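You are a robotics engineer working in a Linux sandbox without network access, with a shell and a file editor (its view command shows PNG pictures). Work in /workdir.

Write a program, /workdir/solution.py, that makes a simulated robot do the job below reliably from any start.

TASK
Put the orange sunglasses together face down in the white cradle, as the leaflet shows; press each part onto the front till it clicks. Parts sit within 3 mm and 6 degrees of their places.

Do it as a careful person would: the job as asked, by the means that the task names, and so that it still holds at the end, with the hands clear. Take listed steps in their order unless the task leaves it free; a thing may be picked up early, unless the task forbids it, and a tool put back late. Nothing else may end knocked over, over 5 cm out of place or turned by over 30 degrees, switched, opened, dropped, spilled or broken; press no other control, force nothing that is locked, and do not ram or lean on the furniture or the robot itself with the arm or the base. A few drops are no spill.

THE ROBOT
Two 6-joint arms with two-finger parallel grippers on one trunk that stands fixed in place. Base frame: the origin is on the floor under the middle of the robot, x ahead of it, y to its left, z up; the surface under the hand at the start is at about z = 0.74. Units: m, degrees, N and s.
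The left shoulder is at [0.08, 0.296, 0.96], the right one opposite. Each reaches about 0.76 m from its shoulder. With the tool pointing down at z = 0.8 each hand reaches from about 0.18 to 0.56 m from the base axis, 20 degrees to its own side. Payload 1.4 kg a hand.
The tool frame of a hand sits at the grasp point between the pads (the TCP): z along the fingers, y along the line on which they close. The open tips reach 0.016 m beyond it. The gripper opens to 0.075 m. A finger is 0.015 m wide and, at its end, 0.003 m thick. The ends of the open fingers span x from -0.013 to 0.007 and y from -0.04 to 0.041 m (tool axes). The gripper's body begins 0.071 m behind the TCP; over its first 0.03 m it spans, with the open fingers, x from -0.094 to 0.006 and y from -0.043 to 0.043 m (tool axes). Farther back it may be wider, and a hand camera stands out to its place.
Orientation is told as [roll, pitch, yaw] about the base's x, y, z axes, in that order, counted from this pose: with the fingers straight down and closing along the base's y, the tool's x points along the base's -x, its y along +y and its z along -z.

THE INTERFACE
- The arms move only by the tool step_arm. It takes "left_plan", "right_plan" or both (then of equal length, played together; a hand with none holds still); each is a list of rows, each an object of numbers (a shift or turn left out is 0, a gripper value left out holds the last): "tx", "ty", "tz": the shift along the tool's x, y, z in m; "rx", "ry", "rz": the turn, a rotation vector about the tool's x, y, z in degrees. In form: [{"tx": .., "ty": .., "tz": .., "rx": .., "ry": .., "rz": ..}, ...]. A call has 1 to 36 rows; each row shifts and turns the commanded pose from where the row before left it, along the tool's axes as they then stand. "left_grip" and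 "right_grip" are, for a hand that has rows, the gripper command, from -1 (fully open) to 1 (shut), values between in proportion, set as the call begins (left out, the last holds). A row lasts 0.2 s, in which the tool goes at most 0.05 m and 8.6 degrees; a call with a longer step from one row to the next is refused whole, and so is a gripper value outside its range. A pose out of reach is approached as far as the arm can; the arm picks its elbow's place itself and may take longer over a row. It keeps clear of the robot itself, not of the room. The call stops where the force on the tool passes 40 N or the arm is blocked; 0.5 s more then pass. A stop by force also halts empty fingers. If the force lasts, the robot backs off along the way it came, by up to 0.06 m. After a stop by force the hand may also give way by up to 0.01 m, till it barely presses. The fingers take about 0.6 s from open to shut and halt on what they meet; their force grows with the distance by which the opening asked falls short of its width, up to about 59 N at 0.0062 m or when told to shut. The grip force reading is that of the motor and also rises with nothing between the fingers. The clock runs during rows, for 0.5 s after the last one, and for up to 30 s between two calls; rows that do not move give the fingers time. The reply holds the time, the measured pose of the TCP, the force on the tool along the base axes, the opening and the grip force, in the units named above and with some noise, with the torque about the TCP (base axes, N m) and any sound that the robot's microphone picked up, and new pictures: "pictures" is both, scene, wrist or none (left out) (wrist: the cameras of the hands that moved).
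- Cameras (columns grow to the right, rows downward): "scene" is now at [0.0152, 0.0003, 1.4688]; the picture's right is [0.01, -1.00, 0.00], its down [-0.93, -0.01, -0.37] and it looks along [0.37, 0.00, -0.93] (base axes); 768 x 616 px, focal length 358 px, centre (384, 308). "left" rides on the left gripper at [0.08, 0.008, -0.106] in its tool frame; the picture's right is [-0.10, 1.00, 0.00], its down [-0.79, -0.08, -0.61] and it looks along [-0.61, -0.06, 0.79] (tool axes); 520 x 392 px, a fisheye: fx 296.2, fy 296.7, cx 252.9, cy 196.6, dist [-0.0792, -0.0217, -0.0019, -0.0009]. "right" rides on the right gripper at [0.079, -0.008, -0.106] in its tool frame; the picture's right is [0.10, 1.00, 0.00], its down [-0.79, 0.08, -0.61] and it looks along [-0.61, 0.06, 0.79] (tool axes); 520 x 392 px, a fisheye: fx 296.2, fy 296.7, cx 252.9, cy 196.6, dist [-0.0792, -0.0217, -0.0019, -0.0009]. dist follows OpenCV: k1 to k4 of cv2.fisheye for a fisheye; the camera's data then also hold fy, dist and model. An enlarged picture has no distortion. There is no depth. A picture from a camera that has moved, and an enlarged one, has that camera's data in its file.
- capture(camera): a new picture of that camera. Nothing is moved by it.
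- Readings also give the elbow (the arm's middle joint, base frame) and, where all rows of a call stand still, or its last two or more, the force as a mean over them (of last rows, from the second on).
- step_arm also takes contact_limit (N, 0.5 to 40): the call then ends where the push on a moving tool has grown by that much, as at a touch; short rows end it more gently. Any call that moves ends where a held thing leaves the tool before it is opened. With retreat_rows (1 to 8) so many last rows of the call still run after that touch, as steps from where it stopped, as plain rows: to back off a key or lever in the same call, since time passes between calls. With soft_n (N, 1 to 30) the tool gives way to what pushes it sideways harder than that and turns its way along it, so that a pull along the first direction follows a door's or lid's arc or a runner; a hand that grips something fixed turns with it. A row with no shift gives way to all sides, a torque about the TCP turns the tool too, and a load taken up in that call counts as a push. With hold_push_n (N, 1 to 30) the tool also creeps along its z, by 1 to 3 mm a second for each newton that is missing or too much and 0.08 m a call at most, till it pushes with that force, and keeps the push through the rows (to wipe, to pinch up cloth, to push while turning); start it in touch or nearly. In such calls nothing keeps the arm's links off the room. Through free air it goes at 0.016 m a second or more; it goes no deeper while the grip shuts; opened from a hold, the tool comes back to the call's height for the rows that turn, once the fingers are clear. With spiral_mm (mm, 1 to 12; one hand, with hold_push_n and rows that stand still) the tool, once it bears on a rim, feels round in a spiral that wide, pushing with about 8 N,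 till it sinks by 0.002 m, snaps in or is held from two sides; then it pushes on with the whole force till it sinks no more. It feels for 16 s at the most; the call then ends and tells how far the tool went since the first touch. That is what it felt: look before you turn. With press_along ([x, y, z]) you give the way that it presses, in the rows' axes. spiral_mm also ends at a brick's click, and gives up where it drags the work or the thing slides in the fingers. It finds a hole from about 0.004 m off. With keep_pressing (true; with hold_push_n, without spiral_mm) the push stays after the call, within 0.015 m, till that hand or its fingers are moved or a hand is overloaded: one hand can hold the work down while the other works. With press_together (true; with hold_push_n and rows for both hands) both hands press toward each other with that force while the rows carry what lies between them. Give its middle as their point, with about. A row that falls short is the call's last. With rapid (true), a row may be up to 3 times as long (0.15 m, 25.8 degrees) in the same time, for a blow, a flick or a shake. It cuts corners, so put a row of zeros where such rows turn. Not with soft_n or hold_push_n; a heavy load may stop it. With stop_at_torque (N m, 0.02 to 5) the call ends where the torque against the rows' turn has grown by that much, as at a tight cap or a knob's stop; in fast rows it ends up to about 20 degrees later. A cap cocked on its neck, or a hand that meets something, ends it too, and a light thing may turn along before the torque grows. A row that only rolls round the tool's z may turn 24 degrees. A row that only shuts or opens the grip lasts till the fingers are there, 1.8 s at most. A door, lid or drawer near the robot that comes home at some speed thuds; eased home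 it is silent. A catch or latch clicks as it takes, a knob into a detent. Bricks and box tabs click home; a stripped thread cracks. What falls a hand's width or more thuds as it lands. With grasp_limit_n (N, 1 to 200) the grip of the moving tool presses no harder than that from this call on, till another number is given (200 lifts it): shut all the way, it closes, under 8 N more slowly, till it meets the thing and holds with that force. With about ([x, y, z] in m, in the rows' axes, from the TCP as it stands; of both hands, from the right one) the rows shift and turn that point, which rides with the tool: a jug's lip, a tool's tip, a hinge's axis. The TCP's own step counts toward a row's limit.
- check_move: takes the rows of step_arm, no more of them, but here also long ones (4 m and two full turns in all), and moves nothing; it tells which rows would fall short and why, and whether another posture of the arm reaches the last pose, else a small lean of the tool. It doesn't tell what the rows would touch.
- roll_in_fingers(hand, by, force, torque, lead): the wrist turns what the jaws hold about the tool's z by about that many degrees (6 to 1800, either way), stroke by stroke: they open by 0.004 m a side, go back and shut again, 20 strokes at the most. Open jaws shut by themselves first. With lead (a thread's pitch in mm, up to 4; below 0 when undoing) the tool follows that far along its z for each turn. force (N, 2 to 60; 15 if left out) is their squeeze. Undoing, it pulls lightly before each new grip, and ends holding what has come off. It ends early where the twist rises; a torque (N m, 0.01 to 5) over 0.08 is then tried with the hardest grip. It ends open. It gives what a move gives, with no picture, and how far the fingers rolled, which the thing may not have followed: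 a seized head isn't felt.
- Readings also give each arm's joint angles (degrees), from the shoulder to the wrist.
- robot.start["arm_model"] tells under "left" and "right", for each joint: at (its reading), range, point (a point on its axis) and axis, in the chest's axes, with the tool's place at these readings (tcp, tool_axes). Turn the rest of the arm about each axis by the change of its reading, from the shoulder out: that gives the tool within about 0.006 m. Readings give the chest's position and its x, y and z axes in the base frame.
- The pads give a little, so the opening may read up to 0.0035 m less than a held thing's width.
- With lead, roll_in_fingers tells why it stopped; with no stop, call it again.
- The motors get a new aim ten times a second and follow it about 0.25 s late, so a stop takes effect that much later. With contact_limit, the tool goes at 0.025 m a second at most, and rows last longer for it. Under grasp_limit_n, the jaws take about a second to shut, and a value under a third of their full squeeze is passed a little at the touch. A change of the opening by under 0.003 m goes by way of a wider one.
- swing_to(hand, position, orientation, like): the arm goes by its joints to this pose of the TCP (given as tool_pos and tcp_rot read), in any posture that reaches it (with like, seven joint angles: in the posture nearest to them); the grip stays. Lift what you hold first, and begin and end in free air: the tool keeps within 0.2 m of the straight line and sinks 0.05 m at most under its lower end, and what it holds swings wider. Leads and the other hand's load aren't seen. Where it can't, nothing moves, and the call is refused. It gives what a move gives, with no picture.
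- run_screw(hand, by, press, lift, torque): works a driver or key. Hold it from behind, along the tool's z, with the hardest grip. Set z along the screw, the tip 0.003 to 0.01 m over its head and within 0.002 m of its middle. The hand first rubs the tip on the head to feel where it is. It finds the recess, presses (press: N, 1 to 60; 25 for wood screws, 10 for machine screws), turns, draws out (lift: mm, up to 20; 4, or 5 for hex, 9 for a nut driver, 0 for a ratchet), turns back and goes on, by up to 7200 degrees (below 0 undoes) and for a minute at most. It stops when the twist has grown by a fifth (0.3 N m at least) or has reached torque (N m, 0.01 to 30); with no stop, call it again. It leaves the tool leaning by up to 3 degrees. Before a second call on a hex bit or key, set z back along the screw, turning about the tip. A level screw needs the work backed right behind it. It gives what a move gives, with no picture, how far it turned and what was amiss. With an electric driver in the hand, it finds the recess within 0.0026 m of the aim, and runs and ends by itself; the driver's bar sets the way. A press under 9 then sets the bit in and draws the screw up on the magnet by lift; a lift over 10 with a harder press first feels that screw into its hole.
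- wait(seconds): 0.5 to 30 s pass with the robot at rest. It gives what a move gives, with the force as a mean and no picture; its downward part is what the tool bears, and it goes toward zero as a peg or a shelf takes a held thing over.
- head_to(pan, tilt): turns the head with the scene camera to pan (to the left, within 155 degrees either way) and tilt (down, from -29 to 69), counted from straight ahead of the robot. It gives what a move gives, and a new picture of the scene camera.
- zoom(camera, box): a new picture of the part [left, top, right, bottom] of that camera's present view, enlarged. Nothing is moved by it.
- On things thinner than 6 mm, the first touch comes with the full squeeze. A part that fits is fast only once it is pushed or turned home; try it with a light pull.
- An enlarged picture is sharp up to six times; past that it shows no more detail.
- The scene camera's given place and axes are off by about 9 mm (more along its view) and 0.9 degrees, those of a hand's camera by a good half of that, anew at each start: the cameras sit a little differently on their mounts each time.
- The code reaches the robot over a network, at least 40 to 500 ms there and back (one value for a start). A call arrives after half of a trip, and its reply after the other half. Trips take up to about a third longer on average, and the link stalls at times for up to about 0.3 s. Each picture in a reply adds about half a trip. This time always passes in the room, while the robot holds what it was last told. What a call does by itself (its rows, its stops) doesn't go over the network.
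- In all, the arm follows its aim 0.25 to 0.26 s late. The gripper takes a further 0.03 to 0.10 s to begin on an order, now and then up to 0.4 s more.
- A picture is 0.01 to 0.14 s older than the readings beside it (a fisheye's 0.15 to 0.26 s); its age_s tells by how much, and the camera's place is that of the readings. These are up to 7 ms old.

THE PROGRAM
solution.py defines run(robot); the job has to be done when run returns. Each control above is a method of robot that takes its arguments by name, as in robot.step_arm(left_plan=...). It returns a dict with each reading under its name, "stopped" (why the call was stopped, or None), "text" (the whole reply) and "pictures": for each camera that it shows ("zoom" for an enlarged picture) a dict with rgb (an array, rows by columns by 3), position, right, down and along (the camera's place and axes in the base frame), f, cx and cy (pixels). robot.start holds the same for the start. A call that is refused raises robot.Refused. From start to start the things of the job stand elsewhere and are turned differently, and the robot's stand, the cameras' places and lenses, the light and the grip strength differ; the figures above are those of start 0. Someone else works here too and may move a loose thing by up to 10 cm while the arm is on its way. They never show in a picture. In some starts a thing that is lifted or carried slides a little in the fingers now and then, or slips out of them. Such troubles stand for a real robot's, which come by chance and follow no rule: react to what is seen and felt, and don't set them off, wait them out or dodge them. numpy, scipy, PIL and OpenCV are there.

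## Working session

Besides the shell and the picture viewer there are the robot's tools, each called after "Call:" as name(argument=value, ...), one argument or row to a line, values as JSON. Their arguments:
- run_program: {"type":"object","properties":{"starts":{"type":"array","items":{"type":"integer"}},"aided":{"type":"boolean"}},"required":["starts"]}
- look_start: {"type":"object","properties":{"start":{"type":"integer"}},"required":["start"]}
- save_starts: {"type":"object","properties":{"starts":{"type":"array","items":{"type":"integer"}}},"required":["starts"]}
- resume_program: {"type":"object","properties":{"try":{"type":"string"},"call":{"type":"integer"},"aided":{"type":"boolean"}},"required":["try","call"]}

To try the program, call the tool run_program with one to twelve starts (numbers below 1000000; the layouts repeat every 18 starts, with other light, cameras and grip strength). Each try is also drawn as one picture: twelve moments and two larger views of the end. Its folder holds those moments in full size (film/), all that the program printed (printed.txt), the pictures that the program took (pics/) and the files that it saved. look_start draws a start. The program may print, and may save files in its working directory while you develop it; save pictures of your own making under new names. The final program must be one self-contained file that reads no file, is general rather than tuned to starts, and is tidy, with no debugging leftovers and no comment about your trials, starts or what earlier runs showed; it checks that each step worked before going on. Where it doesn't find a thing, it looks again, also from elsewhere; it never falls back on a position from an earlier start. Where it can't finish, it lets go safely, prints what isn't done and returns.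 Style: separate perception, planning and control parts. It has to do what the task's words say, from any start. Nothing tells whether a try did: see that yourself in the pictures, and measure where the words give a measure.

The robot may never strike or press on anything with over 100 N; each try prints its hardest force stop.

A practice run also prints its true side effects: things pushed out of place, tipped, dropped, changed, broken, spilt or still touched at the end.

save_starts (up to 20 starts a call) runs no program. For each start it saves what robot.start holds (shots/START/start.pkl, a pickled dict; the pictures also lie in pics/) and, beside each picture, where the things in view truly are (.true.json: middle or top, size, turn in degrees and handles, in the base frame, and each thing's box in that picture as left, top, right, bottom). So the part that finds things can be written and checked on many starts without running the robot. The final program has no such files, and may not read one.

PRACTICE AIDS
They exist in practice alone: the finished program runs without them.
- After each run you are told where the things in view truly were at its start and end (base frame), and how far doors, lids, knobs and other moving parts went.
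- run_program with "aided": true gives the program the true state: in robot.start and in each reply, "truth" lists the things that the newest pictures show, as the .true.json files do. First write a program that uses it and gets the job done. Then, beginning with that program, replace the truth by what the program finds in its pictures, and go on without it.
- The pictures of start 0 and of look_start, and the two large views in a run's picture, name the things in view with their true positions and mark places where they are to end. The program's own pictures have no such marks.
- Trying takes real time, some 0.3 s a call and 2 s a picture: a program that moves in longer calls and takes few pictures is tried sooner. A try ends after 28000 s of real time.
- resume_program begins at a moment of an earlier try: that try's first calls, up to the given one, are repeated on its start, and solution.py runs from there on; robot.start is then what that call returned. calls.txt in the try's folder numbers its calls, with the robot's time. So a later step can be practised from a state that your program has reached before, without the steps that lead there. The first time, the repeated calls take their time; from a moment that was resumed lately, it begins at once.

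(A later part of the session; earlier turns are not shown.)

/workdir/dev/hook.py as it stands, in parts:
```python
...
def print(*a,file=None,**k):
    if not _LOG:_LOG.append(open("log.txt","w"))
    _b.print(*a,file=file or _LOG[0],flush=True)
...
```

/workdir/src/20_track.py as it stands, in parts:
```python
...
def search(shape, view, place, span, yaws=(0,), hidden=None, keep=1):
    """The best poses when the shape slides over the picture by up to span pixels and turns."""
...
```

```bash
cd /workdir; cat > dev/brief.py <<'E'
import sys,re,glob
for run in sys.argv[1:]:
  for d in sorted(glob.glob(f'/workdir/runs/{run}*')):
    print('\n#####',d.split('/')[-1],end='');n=0
    for l in open(d+'/log.txt').read().splitlines():
        m=re.match(r'\[(\d+) f(\d+) p(\d+)\] (\S+) ?(.*)',l)
        if not m: print('\n  ',l[:150],end='');continue
        c,f,p,t,r=m.groups();br=re.findall(r'\[([^\]]*)\]',r)
        if t=='look': n+=1;last=br[0].split();continue
        if n: print(f'{n}x({",".join(last[:3])})',end=' ');n=0
        if t=='==': print(f'\n [{c} f{f}]',re.sub(r'lean |heading |cost |False| tilt.*','',r),end=': ')
        elif t=='load': print(f'L({",".join(br[-1].split()[:3])})' if float(r.split()[1])>=1 or first else '',end=' ');first=False
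        elif t=='seen': first=True;print('s',end='')
        elif t=='gauged': print('G'+r,end=' ')
        elif t=='sounded': print('S'+r,end=' ')
        elif t=='down': print('D'+r.split()[0]+'!'*int(re.search(r'clicks (\d)',r).group(1)),end=' ')
        elif t in('press','finger'): print(t[0].upper()+str(round(float(br[0].split(',')[2])))+'!'*int(r.split()[-1]),end=' ')
        elif t=='front': print('front',br[0].split()[:2],end=' ')
        elif t=='TROUBLE': print(f'** [{c} f{f}]',r[:60],end=' ')
        elif t in('temples','note','check'): print(t,r[:120],end=' ')
print()
E
python3 dev/brief.py 025
```

```text
##### 025_start24
 [31 f16] front left 10 0 9 : sssL(-0.1,1.8,2.8)  3x(0.6,1.2,7.) 1x(0.4,0.8,2.) G0.0 4x(0.5,0.3,4.7) D2.3 1x(0.1,-0.2,2.)  2x(-0.1,0.5,5.5) D2.5 1x(-0.3,-0.,1.9)  4x(-0.2,0.8,5.2) D2.8 1x(-0.2,0.6,2.)  2x(-0.3,-0.5,4.8) D2.4 1x(-0.1,-0.7,1.9)  2x(0.,-0.3,8.6) 1x(0.3,0.6,2.1) G-0.1 6x(-0.1,0.4,5.3) D2.1 1x(-0.3,0.1,1.8)  6x(1.4,-0.4,4.1) D2.2 1x(1.3,-0.5,1.9)  6x(-0.4,-0.1,5.2) D1.9 1x(0.3,-0.1,1.8)  4x(0.4,2.1,5.7) D2.4 1x(0.2,1.6,1.9)  4x(0.1,-1.2,4.8) D2.3 1x(-0.2,-2.1,1.8) ** [168 f137] the front doesn't go in 
 [181 f139] front left 10 0 9 : sssL(-0.1,-0.1,2.9)  3x(-0.3,0.8,6.3) 1x(-0.4,0.4,2.1) G-0.1 2x(0.2,0.9,4.7) D2.4 1x(0.1,0.6,2.1)  3x(-0.2,-0.1,4.6) D2.2 1x(-0.2,-0.,1.9)  2x(-0.4,1.2,6.3) D2.4 1x(-0.7,0.6,2.)  5x(-0.4,-0.8,3.5) D2.3 1x(-0.5,-1.2,2.)  1x(0.3,-0.2,10.1) 1x(-0.1,-1.2,2.) G-0.0 2x(0.1,0.7,5.9) D2.4 1x(-0.1,0.3,1.9)  4x(0.6,1.,3.5) D2.2 1x(0.5,0.8,2.1)  3x(-0.8,0.5,5.5) D2.4 1x(-1.1,-0.1,1.9)  3x(-0.5,2.,4.4) D2.6 1x(-0.6,1.6,2.)  6x(-0.1,-0.9,6.6) D2.4 1x(-0.2,-1.2,1.9) ** [299 f242] the front doesn't go in 
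 [312 f244] front left 10 0 19 : sssL(-0.,0.6,-0.1)  4x(0.7,-0.1,6.1) 1x(0.3,-0.3,2.) G-0.0 5x(-0.7,0.1,4.4) D2.1 1x(-0.9,-0.3,1.3)  2x(-0.3,0.5,6.9) D0.2 1x(-0.,0.2,-0.6) front ['-0.', '-0.1'] 
 [361 f284] right lens left 0 -90 0 : sssL(-0.5,-0.3,-0.1)  4x(0.2,0.1,4.1) D0.8 F6! 
 [393 f306] left lens left 0 90 0 : sssssL(-0.4,-0.,0.3)  5x(-0.4,-0.2,3.9) D1.2 F6! 
 [431 f334] nose pad right 20 0 26 (363.2,-6.4,740.0 yaw -30.0: ssS-3.5 sssL(0.1,0.6,1.2) 
 [457 f340] nose pad left 0 0 0 : ssS1.5 sssL(-0.2,-0.,0.3)  3x(3.,-0.6,10.7) 1x(2.7,-1.6,4.) G1.8 3x(-0.3,-0.2,8.1) D1.7 1x(-0.5,-0.4,1.1) P10! 
 [500 f380] brow bar left 0 -90 21 (336.0,-32.0,740.0 yaw 60.0: ssssL(-0.2,-0.,-0.) 
 [519 f385] brow bar left 0 90 0 : sssssL(2.,0.,0.1)  4x(-8.1,-0.5,9.7) 1x(-7.7,-0.9,4.7) G1.1 5x(-0.2,0.5,8.4) D0.3! 
 [565 f434] left temple left 25 0 19 : sssL(0.2,0.7,-1.8)  2x(3.8,1.1,17.8) 1x(3.5,3.4,4.7) G4.3 2x(0.4,-0.4,10.6) D0.4 1x(0.2,-1.8,2.9) P8! 
 [597 f464] right temple right 25 0 20 : ssssL(-0.2,-2.5,-1.4)  3x(3.3,-0.3,15.3) 1x(4.2,-0.6,10.4) G-1.4 6x(-0.5,-0.7,11.3) D0.8 1x(-0.8,-1.2,3.8) P8! 
##### 025_start25
 [32 f15] front left 25 0 18 : sssL(-0.,0.6,1.8)  3x(-0.8,-0.3,7.4) 1x(-0.5,0.,2.1) G-0.1 1x(0.1,0.3,3.) D2.1 1x(-0.,0.4,1.7)  3x(-0.4,0.2,3.6) D2.2 1x(-0.4,0.8,1.7)  5x(0.4,1.4,4.1) D2.0 1x(-0.3,1.2,1.7)  5x(0.8,-0.8,4.) D2.3 1x(0.6,0.6,1.7)  2x(1.6,-0.5,6.6) 1x(2.4,2.3,2.6) G-0.6 2x(-0.2,0.3,3.3) D2.3 1x(-0.3,1.3,1.6)  5x(1.1,-0.3,4.5) D2.0 1x(0.7,1.5,1.2)  3x(-1.4,0.1,3.8) D2.2 1x(-1.5,1.4,1.6)  6x(-0.1,2.3,4.3) D2.0 1x(-0.8,1.6,1.2)  4x(-0.1,-1.1,4.2) D2.3 1x(1.,1.,1.8) ** [160 f128] the front doesn't go in 
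 [172 f129] front left 25 0 19 : sssL(-0.,0.3,1.7)  3x(-0.1,0.5,7.1) 1x(0.2,0.9,2.1) G-0.1 5x(-0.2,0.,3.6) D2.3 1x(-0.2,0.7,1.6)  2x(0.1,0.5,5.5) D2.1 1x(-0.,1.,1.5)  2x(0.3,1.5,4.) D2.0 1x(-0.1,1.2,1.5)  4x(0.5,-1.,5.2) D2.4 1x(0.9,0.7,1.7)  2x(0.7,0.3,9.2) 1x(0.8,3.5,2.2) G-0.2 3x(0.2,0.3,4.3) D2.0 1x(0.2,0.9,1.3)  3x(0.9,0.4,5.2) D1.9 1x(0.6,0.6,1.3)  2x(-0.8,0.2,4.8) D2.0 1x(-1.,1.1,1.5)  3x(-0.3,2.,4.5) D3.4 1x(0.6,3.7,2.5) G-0.5  4x(0.3,-1.3,4.2) D2.4 1x(1.1,0.2,1.8) ** [288 f230] the front doesn't go in 
 [299 f231] front left 25 0 31 : sssL(-0.,-0.,-0.5)  4x(-0.8,-1.4,6.1) 1x(-0.3,-0.7,2.2) G-0.2 1x(-0.1,0.2,5.9) D1.7 1x(-0.4,0.4,1.2)  2x(-0.4,0.6,6.9) D0.8 1x(0.3,1.9,-0.3) front ['0.2', '0.4'] 
 [340 f263] right lens left 25 -90 25 : sssL(0.2,0.,0.8)  6x(0.3,0.,4.9) D2.7 F4! 
 [377 f293] left lens left 0 90 2 : sssL(-0.8,-0.1,-0.4)  7x(-0.5,0.8,4.5) D0.8 F4! 
 [414 f327] nose pad right 35 0 26 : ssS-1.3 ssssL(0.1,2.3,0.5)  2x(3.4,0.1,11.2) 1x(2.,2.,4.6) G1.2 5x(-0.5,-0.4,8.1) D0.8! 
 [456 f368] brow bar left 40 -90 32 : sssL(0.1,0.1,0.5) ** [467 f372] the brow bar slipped out of the fingers 
 [473 f373] brow bar left 40 -90 32 : sssL(1.5,0.,-0.6)  3x(6.8,-1.2,9.5) 1x(8.3,-0.5,4.) G1.8 2x(-0.1,-0.2,8.1) D0.9! 
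 [504 f404] left temple right 55 0 39 : ssssL(0.1,0.4,-0.7)  4x(5.5,-1.5,14.5) 1x(3.8,1.,9.3) G-0.3 5x(0.7,-0.2,12.6) D5.2 1x(-1.1,4.7,8.7)  4x(0.2,0.,12.8) D-1.2 1x(1.,0.8,1.1) P6! 
 [558 f476] right temple right 30 0 21 : ssssL(0.1,-0.5,0.4)  3x(4.3,-1.1,12.7) 1x(3.9,0.4,9.7) G-0.7 3x(0.5,-0.1,10.6) D4.8 1x(0.2,0.5,8.7)  4x(0.6,0.5,10.9) D4.8 1x(0.1,2.1,9.)  2x(-0.2,1.3,11.5) D-0.4 1x(-0.5,-0.2,2.6) P7! 
##### 025_start26
 [30 f15] front left 0 0 0 : sssL(-0.,-0.1,0.3)  3x(-0.2,-0.4,7.2) 1x(-0.3,-0.5,2.) G-0.0 3x(0.5,0.5,5.1) D0.7 1x(0.5,0.7,-0.3) front ['0.5', '0.2'] 
 [64 f42] right lens left 0 -90 0 : ssssL(-0.,-0.1,0.6)  4x(-0.2,0.4,3.) D2.0 F6! 
 [97 f65] left lens left 0 -90 0 : sssL(-0.6,0.1,1.9)  4x(0.5,0.1,4.4) D2.6 F7! 
 [130 f87] nose pad left 5 0 5 : ssS-0.7 sssL(0.1,3.8,1.1)  3x(3.9,0.9,11.7) 1x(3.7,0.1,2.5) G3.3 1x(0.3,0.3,8.) D2.0 1x(0.,-0.4,1.9) P16 P20 P26 F6! 
 [174 f119] brow bar right 10 90 7 : sssL(-0.2,0.,1.)  4x(-8.4,-0.1,11.1) 1x(-8.,0.,4.7) G1.1 6x(0.3,-0.1,8.7) D1.1 1x(0.2,-0.,0.8) P10! 
 [218 f174] left temple right 30 0 21 : sssL(-0.2,1.1,1.2)  5x(4.1,-1.4,16.4) 1x(4.3,0.6,11.) G-2.0 2x(0.1,-0.4,9.7) D1.0 1x(-0.5,0.5,3.6) P6! 
 [253 f216] right temple right 10 0 7 : ssssL(-0.1,1.5,1.2)  3x(4.,0.8,15.3) 1x(5.6,-0.4,11.2) G-2.2 2x(0.3,-0.2,10.2) D0.5 1x(-0.7,-0.8,3.) P6! 
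##### 025_start38
 [32 f15] front left 10 0 7 : sssL(0.,-0.2,0.5)  3x(-0.3,0.8,6.8) 1x(-0.7,0.2,2.) G-0.0 3x(-0.4,0.4,6.) D1.1 1x(-0.3,0.7,0.2) front ['-0.3', '0.2'] 
 [67 f42] right lens left 15 -90 13 : sssL(-0.1,-0.1,1.1)  6x(-0.2,0.1,3.9) D2.3 F4! 
 [102 f72] left lens left 0 -90 3 : sssL(0.9,-0.1,-0.6)  4x(-0.1,0.3,3.) D0.9 F7! 
 [132 f95] nose pad right 15 0 11 : ssS-1.5 ssL(0.,0.6,0.2)  3x(5.,-1.1,9.9) 1x(4.,0.2,5.) G0.8 5x(0.1,0.5,8.7) D0.5! 
 [170 f138] brow bar right 25 90 18 : sssL(-0.7,0.,1.6)  4x(-7.3,-0.1,11.) 1x(-7.8,0.,3.8) G2.0 2x(-0.3,0.,8.4) D0.8! 
 [202 f173] left temple right 35 0 24 : sssL(0.3,-0.6,1.4)  3x(5.3,1.1,10.6) 1x(4.8,2.2,10.3) G-1.3 2x(-0.,0.1,12.7) D-0.3 1x(0.5,-0.5,1.6) P8! 
 [233 f207] right temple right 15 0 10 : ssssL(0.3,0.,-0.2)  4x(4.3,0.7,16.5) 1x(4.9,0.5,10.) G-1.0 3x(0.6,0.1,12.1) D-0.3 1x(-0.4,-1.2,2.3) P10! 
##### 025_start40
 [30 f15] front left 0 0 0 : sssL(-0.,0.2,0.1)  2x(0.1,-0.4,8.2) 1x(-0.3,-1.7,2.1) G-0.1 5x(0.6,0.5,4.4) D1.0 1x(0.3,0.3,-0.1) front ['0.2', '-0.1'] 
 [67 f44] right lens left 0 -90 0 : sssL(-0.,-0.1,-0.3)  5x(-0.1,0.,5.6) D0.9 F6! 
 [98 f70] left lens left 0 -90 0 : sssL(-0.3,-0.1,0.6)  4x(-0.1,0.,4.5) D1.9 F6! 
 [127 f92] nose pad right 30 0 21 : ssS-2.0 ssL(0.1,0.4,0.5)  3x(4.9,0.2,11.1) 1x(3.9,1.2,4.5) G1.3 2x(0.4,-0.5,8.8) D0.6! 
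 [163 f123] brow bar left 0 -90 28 (344.0,-68.0,740.0 yaw 30.0: ssssL(0.5,0.2,0.7) 
 [183 f130] brow bar left 0 -90 0 : ssssL(0.9,-0.1,1.5)  3x(6.8,0.,11.5) 1x(6.2,0.,4.) G1.8 5x(-0.,-0.2,8.8) D2.3 1x(-0.3,-0.1,2.4) P10! 
 [226 f178] left temple left 45 0 35 : sssssL(0.1,-0.2,1.4) L(0.2,-0.2,-2.3) 2x(5.2,0.8,17.8) 1x(6.5,4.4,4.4) G4.6 2x(0.1,0.4,11.9) D4.9 1x(0.9,7.7,8.9) L(0.1,-6.8,-1.2) 2x(3.7,-0.7,13.3) 1x(4.5,1.,5.5) G3.5 5x(-0.5,-0.6,10.5) D5.0 1x(1.,6.3,8.5) L(-0.1,-12.2,0.1) 2x(5.2,-0.7,14.2) 1x(6.4,4.7,6.1) G2.9 1x(0.2,1.1,9.9) D5.2 1x(1.,6.8,8.8) L(-0.1,-17.2,1.5) 2x(4.8,0.2,14.3) 1x(5.9,4.1,6.7) G2.3 1x(-0.3,-0.6,10.9) D5.3 1x(0.7,5.1,8.9) L(-0.1,-21.5,2.9) 3x(4.9,0.2,14.1) 1x(5.2,2.6,7.3) G1.7 1x(-0.1,-0.1,10.7) D5.2 1x(1.,6.6,8.9) L(-0.1,-25.2,3.6) 2x(4.9,-0.1,13.2) 1x(6.6,5.6,7.) G2.0 2x(0.7,0.1,10.8) D5.7 1x(1.,5.1,9.) L(-0.2,-29.7,5.7) 3x(3.6,-1.2,14.1) 1x(4.7,3.9,7.9) G1.1 3x(-1.6,0.2,11.9) D6.1 1x(-1.6,4.6,9.6) G-0.6 L(0.,-32.8,1.4) 2x(5.7,0.7,12.5) 1x(5.8,3.6,9.7) G-0.7 4x(-0.,1.8,12.4) D-1.1 1x(1.2,5.2,-0.8) P5 P5! 
 [377 f405] right temple right 20 0 14 : sssL(-0.,-0.9,0.8)  5x(5.8,0.2,15.4) 1x(7.5,-0.3,0.8) G8.2 3x(6.6,-4.1,13.4) ** [411 f448] the cradle is not to be seen ** [432 f453] no temple is to be seen ** [443 f459] no temple is to be seen ** [455 f466] no temple is to be seen ** [468 f474] the temple is out of reach 
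   Stopped, as the temple is out of reach. Not fitted: right temple.
##### 025_start41
 [30 f15] front left 0 0 0 : sssssL(0.,1.3,1.6)  2x(0.4,-0.2,5.9) 1x(0.8,-1.5,1.9) G0.1 3x(-0.1,-0.3,5.6) D1.8 1x(-0.3,-0.3,1.6)  4x(0.,-0.2,3.6) D2.0 1x(-0.2,-0.4,1.6)  2x(-0.2,1.8,3.6) D2.1 1x(-0.,1.6,1.7)  4x(0.6,-0.3,4.3) D2.2 1x(0.6,-0.4,1.9)  2x(0.6,0.7,7.3) 1x(0.2,-0.5,2.1) G-0.1 3x(0.4,0.6,5.1) D2.7 1x(-0.4,-0.5,2.)  3x(1.1,0.5,4.6) D2.2 1x(0.7,-0.2,1.7)  3x(-0.7,0.9,3.7) D2.0 1x(-1.2,0.3,1.6)  4x(-0.1,2.2,5.) D2.1 1x(-0.3,1.8,1.8)  2x(0.4,-1.9,6.2) D2.2 1x(0.6,-2.2,1.9) ** [149 f116] the front doesn't go in 
 [161 f117] front left 0 0 0 : sssssL(-0.,1.2,0.2)  3x(1.4,-0.,5.3) 1x(1.3,-0.1,2.1) G-0.1 6x(-0.,0.7,5.4) D0.9 1x(-0.5,0.1,-0.) front ['-0.5', '-0.3'] 
 [206 f152] right lens left 0 -90 0 : sssssL(1.4,0.1,2.9)  7x(0.1,0.3,4.5) D4.0 F5! 
 [246 f188] left lens left 0 -90 0 : ssssL(0.9,0.1,-0.1)  4x(0.6,-0.3,6.1) D1.0 F4! 
 [282 f211] nose pad left 0 180 18 (330.4,24.8,740.0 yaw 120.0: ssS2.3 ssL(0.,-0.8,0.3) 
 [301 f216] nose pad left 0 0 0 : ssS1.5 ** [311 f219] the nose pad is not where it was 
 [317 f220] nose pad left 0 0 0 : ssS1.6 ** [326 f223] the nose pad is not where it was 
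 [332 f224] nose pad left 0 0 10 : ssS1.5 ** [340 f227] the nose pad is not where it was 
 [346 f228] nose pad left 0 0 20 : ssS1.4 ** [353 f231] the nose pad is not where it was 
 [359 f232] nose pad left 0 180 18 (326.4,-63.2,740.0 yaw 120.0: ssS0.5 sssL(0.1,-1.1,-0.9) 
 [381 f238] nose pad left 0 180 18 (326.4,-63.2,740.0 yaw 120.0: ssS2.0 ssL(0.,-2.5,0.5) 
 [401 f243] nose pad left 0 180 18 (326.4,-63.2,740.0 yaw 120.0: ssS2.1 sssL(0.1,-0.6,-0.6) 
 [424 f249] nose pad left 0 180 18 (326.4,-63.2,740.0 yaw 120.0: ssS2.1 sssL(-0.,-1.8,2.4) 
 [446 f255] nose pad left 0 180 18 (326.4,-63.2,740.0 yaw 120.0: ssS2.4 ** [454 f258] the nose pad is not where it was 
   Stopped, as the nose pad is not where it was. Not fitted: nose pad, brow bar, left temple, right temple.
```

```bash
cd /workdir && ls && wc -l src/*.py && cat build.sh && ls dev runs
```

```text
__pycache__
build.sh
dev
pics
runs
shots
solution.py
src
start0
tile.py
   72 src/00_head.py
  122 src/10_shapes.py
   97 src/15_things.py
  230 src/20_track.py
  174 src/30_scene.py
  195 src/35_eye.py
   88 src/40_chain.py
  267 src/45_plan.py
  189 src/50_hand.py
  411 src/60_job.py
 1845 total
#!/bin/bash
# usage: build.sh [experiment.py] | build.sh final
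cd /workdir
if [ "$1" = final ]; then cat src/*.py > solution.py
elif [ -n "$1" ]; then cat src/[0-8]*.py "$1" dev/hook.py > solution.py
else cat src/*.py dev/hook.py > solution.py; fi
python3 -m py_compile solution.py && wc -l solution.py
dev:
an1.py
an2.py
an3.py
an4.py
an5.py
an6.py
bar.pkl
base0.py
brief.py
col.py
cradle.pkl
cradles.pkl
crop.py
ed.py
exp1.py
exp2.py
exp3.py
exp4.py
fit2.py
fit3.py
fit4.py
fit_front.py
fits.py
front.pkl
hook.py
lens.pkl
lib.py
models.py
pad.pkl
reach.py
reach2.py
rect.py
sheet.py
show.sh
src_017
src_023
t10.py
t11.py
t12.py
t13.py
t14.py
t15.py
t16.py
t17.py
t18.py
t2.py
t3.py
t4.py
t5.py
t6.py
t7.py
t8.py
t9.py
t_scene.py
temple.pkl
x_body.py

runs:
002_start1
003_start0
004_start0
005_start0
006_start0
007_start0
008_start0
009_start0
009_start1
009_start10
009_start11
009_start2
009_start3
009_start4
009_start5
009_start6
009_start7
009_start8
009_start9
010_start0
011_start0
012_start0
013_start0
014_start0
014_start4
015_start0
016_start0
017_start0
017_start2
017_start4
017_start5
018_start0
019_start2
020_start0
020_start1
020_start3
021_start0
021_start1
022_start1
023_start1
023_start9
024_start20
024_start21
024_start22
024_start23
025_start24
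025_start25
025_start26
025_start38
025_start40
025_start41
```

```bash
cd /workdir && cat src/00_head.py src/10_shapes.py src/15_things.py
```

```text
"""Assembles the orange sunglasses in the white cradle, in the order of the leaflet."""

from contextlib import suppress

import cv2
import numpy as np
from scipy.spatial.transform import Rotation

MM = 0.001
UP = np.array([0.0, 0.0, 1.0])


# ======================================================================================
# Geometry: poses are 4 x 4 matrices, lengths metres, angles degrees
# ======================================================================================

def pose(rotation=None, position=(0, 0, 0)):
    matrix = np.eye(4)
    if rotation is not None:
        matrix[:3, :3] = rotation
    matrix[:3, 3] = position
    return matrix


def shift(x=0.0, y=0.0, z=0.0):
    return pose(None, (x, y, z))


def turn(axis, degrees):
    return pose(Rotation.from_euler(axis, degrees, degrees=True).as_matrix())


def inverse(matrix):
    return pose(matrix[:3, :3].T, -matrix[:3, :3].T @ matrix[:3, 3])


def apply(matrix, points):
    return np.asarray(points) @ matrix[:3, :3].T + matrix[:3, 3]


def rotation_vector(matrix):
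    return Rotation.from_matrix(matrix[:3, :3]).as_rotvec()


def angle_of(matrix):
    return np.degrees(np.linalg.norm(rotation_vector(matrix)))


def yaw_of(matrix):
    return np.degrees(np.arctan2(matrix[1, 0], matrix[0, 0]))


def tilt_of(matrix):
    return np.degrees(np.arccos(np.clip(matrix[2, 2], -1, 1)))


def to_twist(matrix):
    """The six numbers of a small motion: shift (m) and rotation vector (radians)."""
    return np.r_[matrix[:3, 3], rotation_vector(matrix)]


def from_twist(twist):
    return pose(Rotation.from_rotvec(twist[3:]).as_matrix(), twist[:3])


def unit(vectors):
    return vectors / np.maximum(np.linalg.norm(vectors, axis=-1, keepdims=True), 1e-12)


def wrap(degrees, period=360.0):
    return (degrees + period / 2) % period - period / 2


# ======================================================================================
# Perception: shapes of the things (outlines in millimetres, counter-clockwise)
# ======================================================================================

def oval(half_x, half_y, power, x=0.0, y=0.0, count=40):
    """A superellipse."""
    angle = np.arange(count) * 2 * np.pi / count
    cos, sin = np.cos(angle), np.sin(angle)
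    return np.c_[x + half_x * np.sign(cos) * np.abs(cos) ** (2 / power),
                 y + half_y * np.sign(sin) * np.abs(sin) ** (2 / power)]


def grown(outline, by):
    """A smooth outline moved outward by a distance."""
    along = unit(np.roll(outline, -1, 0) - np.roll(outline, 1, 0))
    return outline + by * along[:, ::-1] * [1, -1]


def arc(x, y, radius, start, end, count=5):
    angle = np.radians(np.linspace(start, end, count))
    return np.c_[x + radius * np.cos(angle), y + radius * np.sin(angle)]


def box(half_x, half_y, radius=0.0, x=0.0, y=0.0):
    corners = [arc(x + sx * (half_x - radius), y + sy * (half_y - radius), radius,
                   90 * i, 90 * i + 90, 5 if radius else 1)
               for i, (sx, sy) in enumerate([(1, 1), (-1, 1), (-1, -1), (1, -1)])]
    return np.vstack(corners)


def mirrored(half):
    """A whole outline from its right half, given from the bottom to the top."""
    return np.vstack([half, half[::-1] * [-1, 1]])


class Prism:
    """An outline, with or without holes, drawn out from one height to another."""

    def __init__(self, outline, low, high, holes=(), top=None, place=np.eye(4)):
        def ring(flat, height):
            return apply(place, np.c_[flat, np.full(len(flat), height)] * MM)

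        self.axis = place[:3, 2]
        self.rings = [(ring(outline, low), ring(outline if top is None else top, high))]
        self.rings += [(ring(hole[::-1], low), ring(hole[::-1], high)) for hole in holes]

    def edges(self):
        """Yields the edges' starts and ends, the normals of their two faces, and if they bound a hole."""
        for number, (low, high) in enumerate(self.rings):
            next_low, next_high = np.roll(low, -1, 0), np.roll(high, -1, 0)
            wall = unit(np.cross(next_low - low, high - low))
            lid, inner = np.tile(self.axis, (len(low), 1)), np.full(len(low), number > 0)
            yield high, next_high, wall, lid, inner
            yield low, next_low, wall, -lid, inner
            yield low, high, wall, np.roll(wall, 1, 0), inner


class Shape:
    """A solid made of prisms, with points strewn along its edges.

    Its contour is the silhouette or, with lids_only, the rim of its top faces. Of a thing that
    is sunk into another, the outer edges count only above a height.
    """

    def __init__(self, prisms, tone, bevel=0.0, spacing=1.0, lids_only=False, above=-1.0):
        self.prisms, self.tone, self.lids_only = prisms, tone, lids_only
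        self.bevel = bevel * MM
        groups = [edge for prism in prisms
                  for i, edge in enumerate(prism.edges()) if i % 3 == 0 or not lids_only]
        start, end, first, second, inner = (np.concatenate(column) for column in zip(*groups))
        length = np.linalg.norm(end - start, axis=1)
        counts = np.maximum(1, np.round(length / (spacing * MM))).astype(int)
        index = np.repeat(np.arange(len(start)), counts)
        part = np.concatenate([(np.arange(n) + 0.5) / n for n in counts])[:, None]
        self.first, self.second = first[index], second[index]
        self.tangents = unit(end - start)[index]
        inward = (self.first + self.second) / (1.001 + np.sum(self.first * self.second, 1))[:, None]
        self.points = start[index] * (1 - part) + end[index] * part - self.bevel * inward
        self.exposed = inner[index] | (self.points[:, 2] > above * MM)
        self.middle = (self.points.min(0) + self.points.max(0)) / 2

    def draw(self, view, place, mask=None):
        """Fills the shape's silhouette into a mask; place is its pose in the camera's frame."""
        mask = np.zeros(view.size[::-1], np.uint8) if mask is None else mask
        for prism in self.prisms:
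            rings = [[np.round(np.clip(view.project(apply(place, ring)), -9e3, 9e3) * 8).astype(np.int32)
                      for ring in pair] for pair in prism.rings]
            for level in (1,) if self.lids_only else (0, 1):
                cv2.fillPoly(mask, [pair[level] for pair in rings], 1, shift=3)
            if not self.lids_only:
                for low, high in rings:
                    for wall in np.stack([low, np.roll(low, -1, 0), np.roll(high, -1, 0), high], 1):
                        cv2.fillConvexPoly(mask, wall, 1, shift=3)
        return mask

    def contour_points(self, place, chosen):
        """The chosen edge points in the camera's frame, with the contour's outward normals."""
        points = apply(place, self.points[chosen])
        outward = (self.first if self.lids_only else self.first + self.second)[chosen] @ place[:3, :3].T
        normals = unit(np.cross(self.tangents[chosen] @ place[:3, :3].T, points))
        normals *= np.sign(np.sum(normals * outward, 1))[:, None]
        return points + self.bevel * normals, normals

    def contour(self, view, place, hidden=None):
        """Indices of the edge points that lie on the contour and in sight."""
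        if self.lids_only:
            chosen = np.arange(len(self.points))
        else:
            sight = self.points - inverse(place)[:3, 3]
            grazed = np.sum(self.first * sight, 1) * np.sum(self.second * sight, 1) < 0
            chosen = np.flatnonzero(grazed & self.exposed)
        points, normals = self.contour_points(place, chosen)
        pixels, across = view.project_edges(points, normals)
        inside = view.contains(pixels, 4) & (points[:, 2] > 0.02)
        chosen, pixels, across = chosen[inside], pixels[inside], across[inside]
        reach = 2.2 + 0.5 * self.bevel * view.focal / points[inside, 2:]
        clear = view.lookup(self.draw(view, place), pixels + across * reach) == 0
        if hidden is not None:
            clear &= view.lookup(hidden, pixels) == 0
        return chosen[clear]



TABLE_Z = 0.74
SIDES = (1, -1)
LENS_X, WALL_Z, LEDGE_Z, FACE_Z, SOCKET_Z, PEG, TANG = 34.5, 2.0, 3.1, 5.1, 14.2, 5.8, 9.0
LEAFLET_WIDTH, LEAFLET_DEPTH, LEAFLET_HEIGHT = 0.42, 0.193, 0.265


def front_outline(margin=0.0):
    """The outline of the front; its origin lies between the lenses, its y points to the brow."""
    rim = oval(30.75 + margin, 25.36 + margin, 2.6, LENS_X)
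    end = [[64.9 + margin, 7.1 - margin], [73.5 + margin, 7.1 - margin],
           [73.5 + margin, 23 + margin], [66 + margin, 23 + margin]]
    return mirrored(np.vstack([[[3.5 - margin, 2.1 - margin]], rim[20:], rim[:1], end,
                               arc(59, 24.15, 7 + margin, 0, 90)]))


def socket_prisms(place):
    return [Prism(box(6.05, 7.95, 0, side * 67.45, 15.05), 0, SOCKET_Z, place=place) for side in SIDES]


def front_shape(empty_rims=SIDES, above=-1.0, place=np.eye(4)):
    """The front, with holes in the rims that have no lens."""
    solids = [(front_outline(), 0, FACE_Z, [oval(26.4, 20.9, 2.8, side * LENS_X) for side in empty_rims])]
    for side in empty_rims:
        solids.append((oval(27, 21.5, 2.8, side * LENS_X), 0, LEDGE_Z, [oval(24, 18.5, 2.9, side * LENS_X)]))
    for side in SIDES:
        solids.append((oval(1.8, 1.8, 2, side * 22, 26, 12), FACE_Z, FACE_Z + PEG))
    return Shape([Prism(*solid, place=place) for solid in solids] + socket_prisms(place), "orange", 0.7, above=above)


def lens_outline(x=0.0):
    return oval(25.85, 20.35, 2.8, x)


def glazing_shape(sides, place):
    """What stands out of the front of the lenses in it."""
    return Shape([Prism(lens_outline(side * LENS_X), FACE_Z - 0.4, LEDGE_Z + 4, place=place) for side in sides],
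                 "green", 0.7)


def cradle_shape():
    """The two walls of the cradle, in the frame of the front that lies in it."""
    slot, near, far = 18.1, -39.8, 46.0
    pocket = front_outline(1.09)
    pocket = pocket[:len(pocket) // 2]
    pocket = pocket[pocket[:, 0] > slot + 1]
    wall = np.vstack([[[slot, near]], arc(80, near + 7.9, 7.9, -90, 0), arc(80, far - 7.9, 7.9, 0, 90),
                      [[slot, far], [slot, pocket[-1, 1]]], pocket[::-1], [[slot, -23.0]]])
    return Shape([Prism(wall, 0, WALL_Z), Prism(wall[::-1] * [-1, 1], 0, WALL_Z)], "white", lids_only=True)


def pad_shape():
    top = mirrored(np.vstack([[[3.2, -7.45]], arc(8.73, -18.38, 2.06, -163, 17, 7), [[6.45, -4]],
                              arc(4.55, 5.6, 1.9, 0, 90)]))
    return Shape([Prism(top, 7, 13), Prism(box(6.45, 7.5, 1.9), 0, 7)], "cream", 0.5, 0.6)


def temple_shape(tang):
    """A temple on end; its origin lies on the shoulder above the tang, its hook points to -y."""
    outline = np.array([[5.7, 0], [3.26, 92.4], [-17.1, 129.6], [-24.1, 125.7], [-3.26, 90.7], [-5.7, 0]])
    on_edge = pose([[0, 0, 1], [1, 0, 0], [0, 1, 0]])
    return Shape([Prism(outline, -2.5, 2.5, place=on_edge)] + [Prism(box(2, 3.5), -TANG, 1)] * tang, "orange", 0.6)


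def finger_shape(opening, whole=False):
    """The fingertips in the tool's frame or, if whole, all of the gripper that its camera sees."""
    levels = [(-30, 1.37, 15.29), (-11.18, 0.21, 7.71), (16, 0, 2.85)]  # height, inner and outer face
    prisms = []
    if whole:
        levels.insert(0, (-58, 1.4, 30))
        prisms.append(Prism(box(53, 70, 0, -41), -100, -54))
    for side in SIDES:
        def section(z, inner, outer):
            far, inner, outer = -4.07 - 0.94 * (16 - z), opening / 2 / MM + inner, opening / 2 / MM + outer
            return np.array([[far, inner], [7, inner], [7, outer], [far, outer]])[::side] * [1, side]

        prisms += [Prism(section(*low), low[0], high[0], top=section(*high))
                   for low, high in zip(levels, levels[1:])]
    return Shape(prisms, "black", 0.1, 0.7)


class Kind:
    """A sort of thing: its shape, the heights above the table at which it rests, and its symmetry."""

    def __init__(self, name, shape, rests, period=360, whole=None):
        self.name, self.shape, self.period = name, shape, period
        self.whole = whole or shape  # with what is not of its colour
        self.rests = [TABLE_Z + rest * MM for rest in rests]


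CRADLE = Kind("cradle", cradle_shape(), [22])
FRONT = Kind("front", front_shape(), [24, 0])
LENS = Kind("lens", Shape([Prism(lens_outline(), 0, 4)], "green", 0.7), [24, 0], 180)
PAD = Kind("nose pad", pad_shape(), [0])
BAR = Kind("brow bar", Shape([Prism(box(42.5, 4.5, 4.4), 0, 12)], "black", 0.7), [0], 180)
TEMPLE = Kind("temple", temple_shape(tang=False), [20], whole=temple_shape(tang=True))
```

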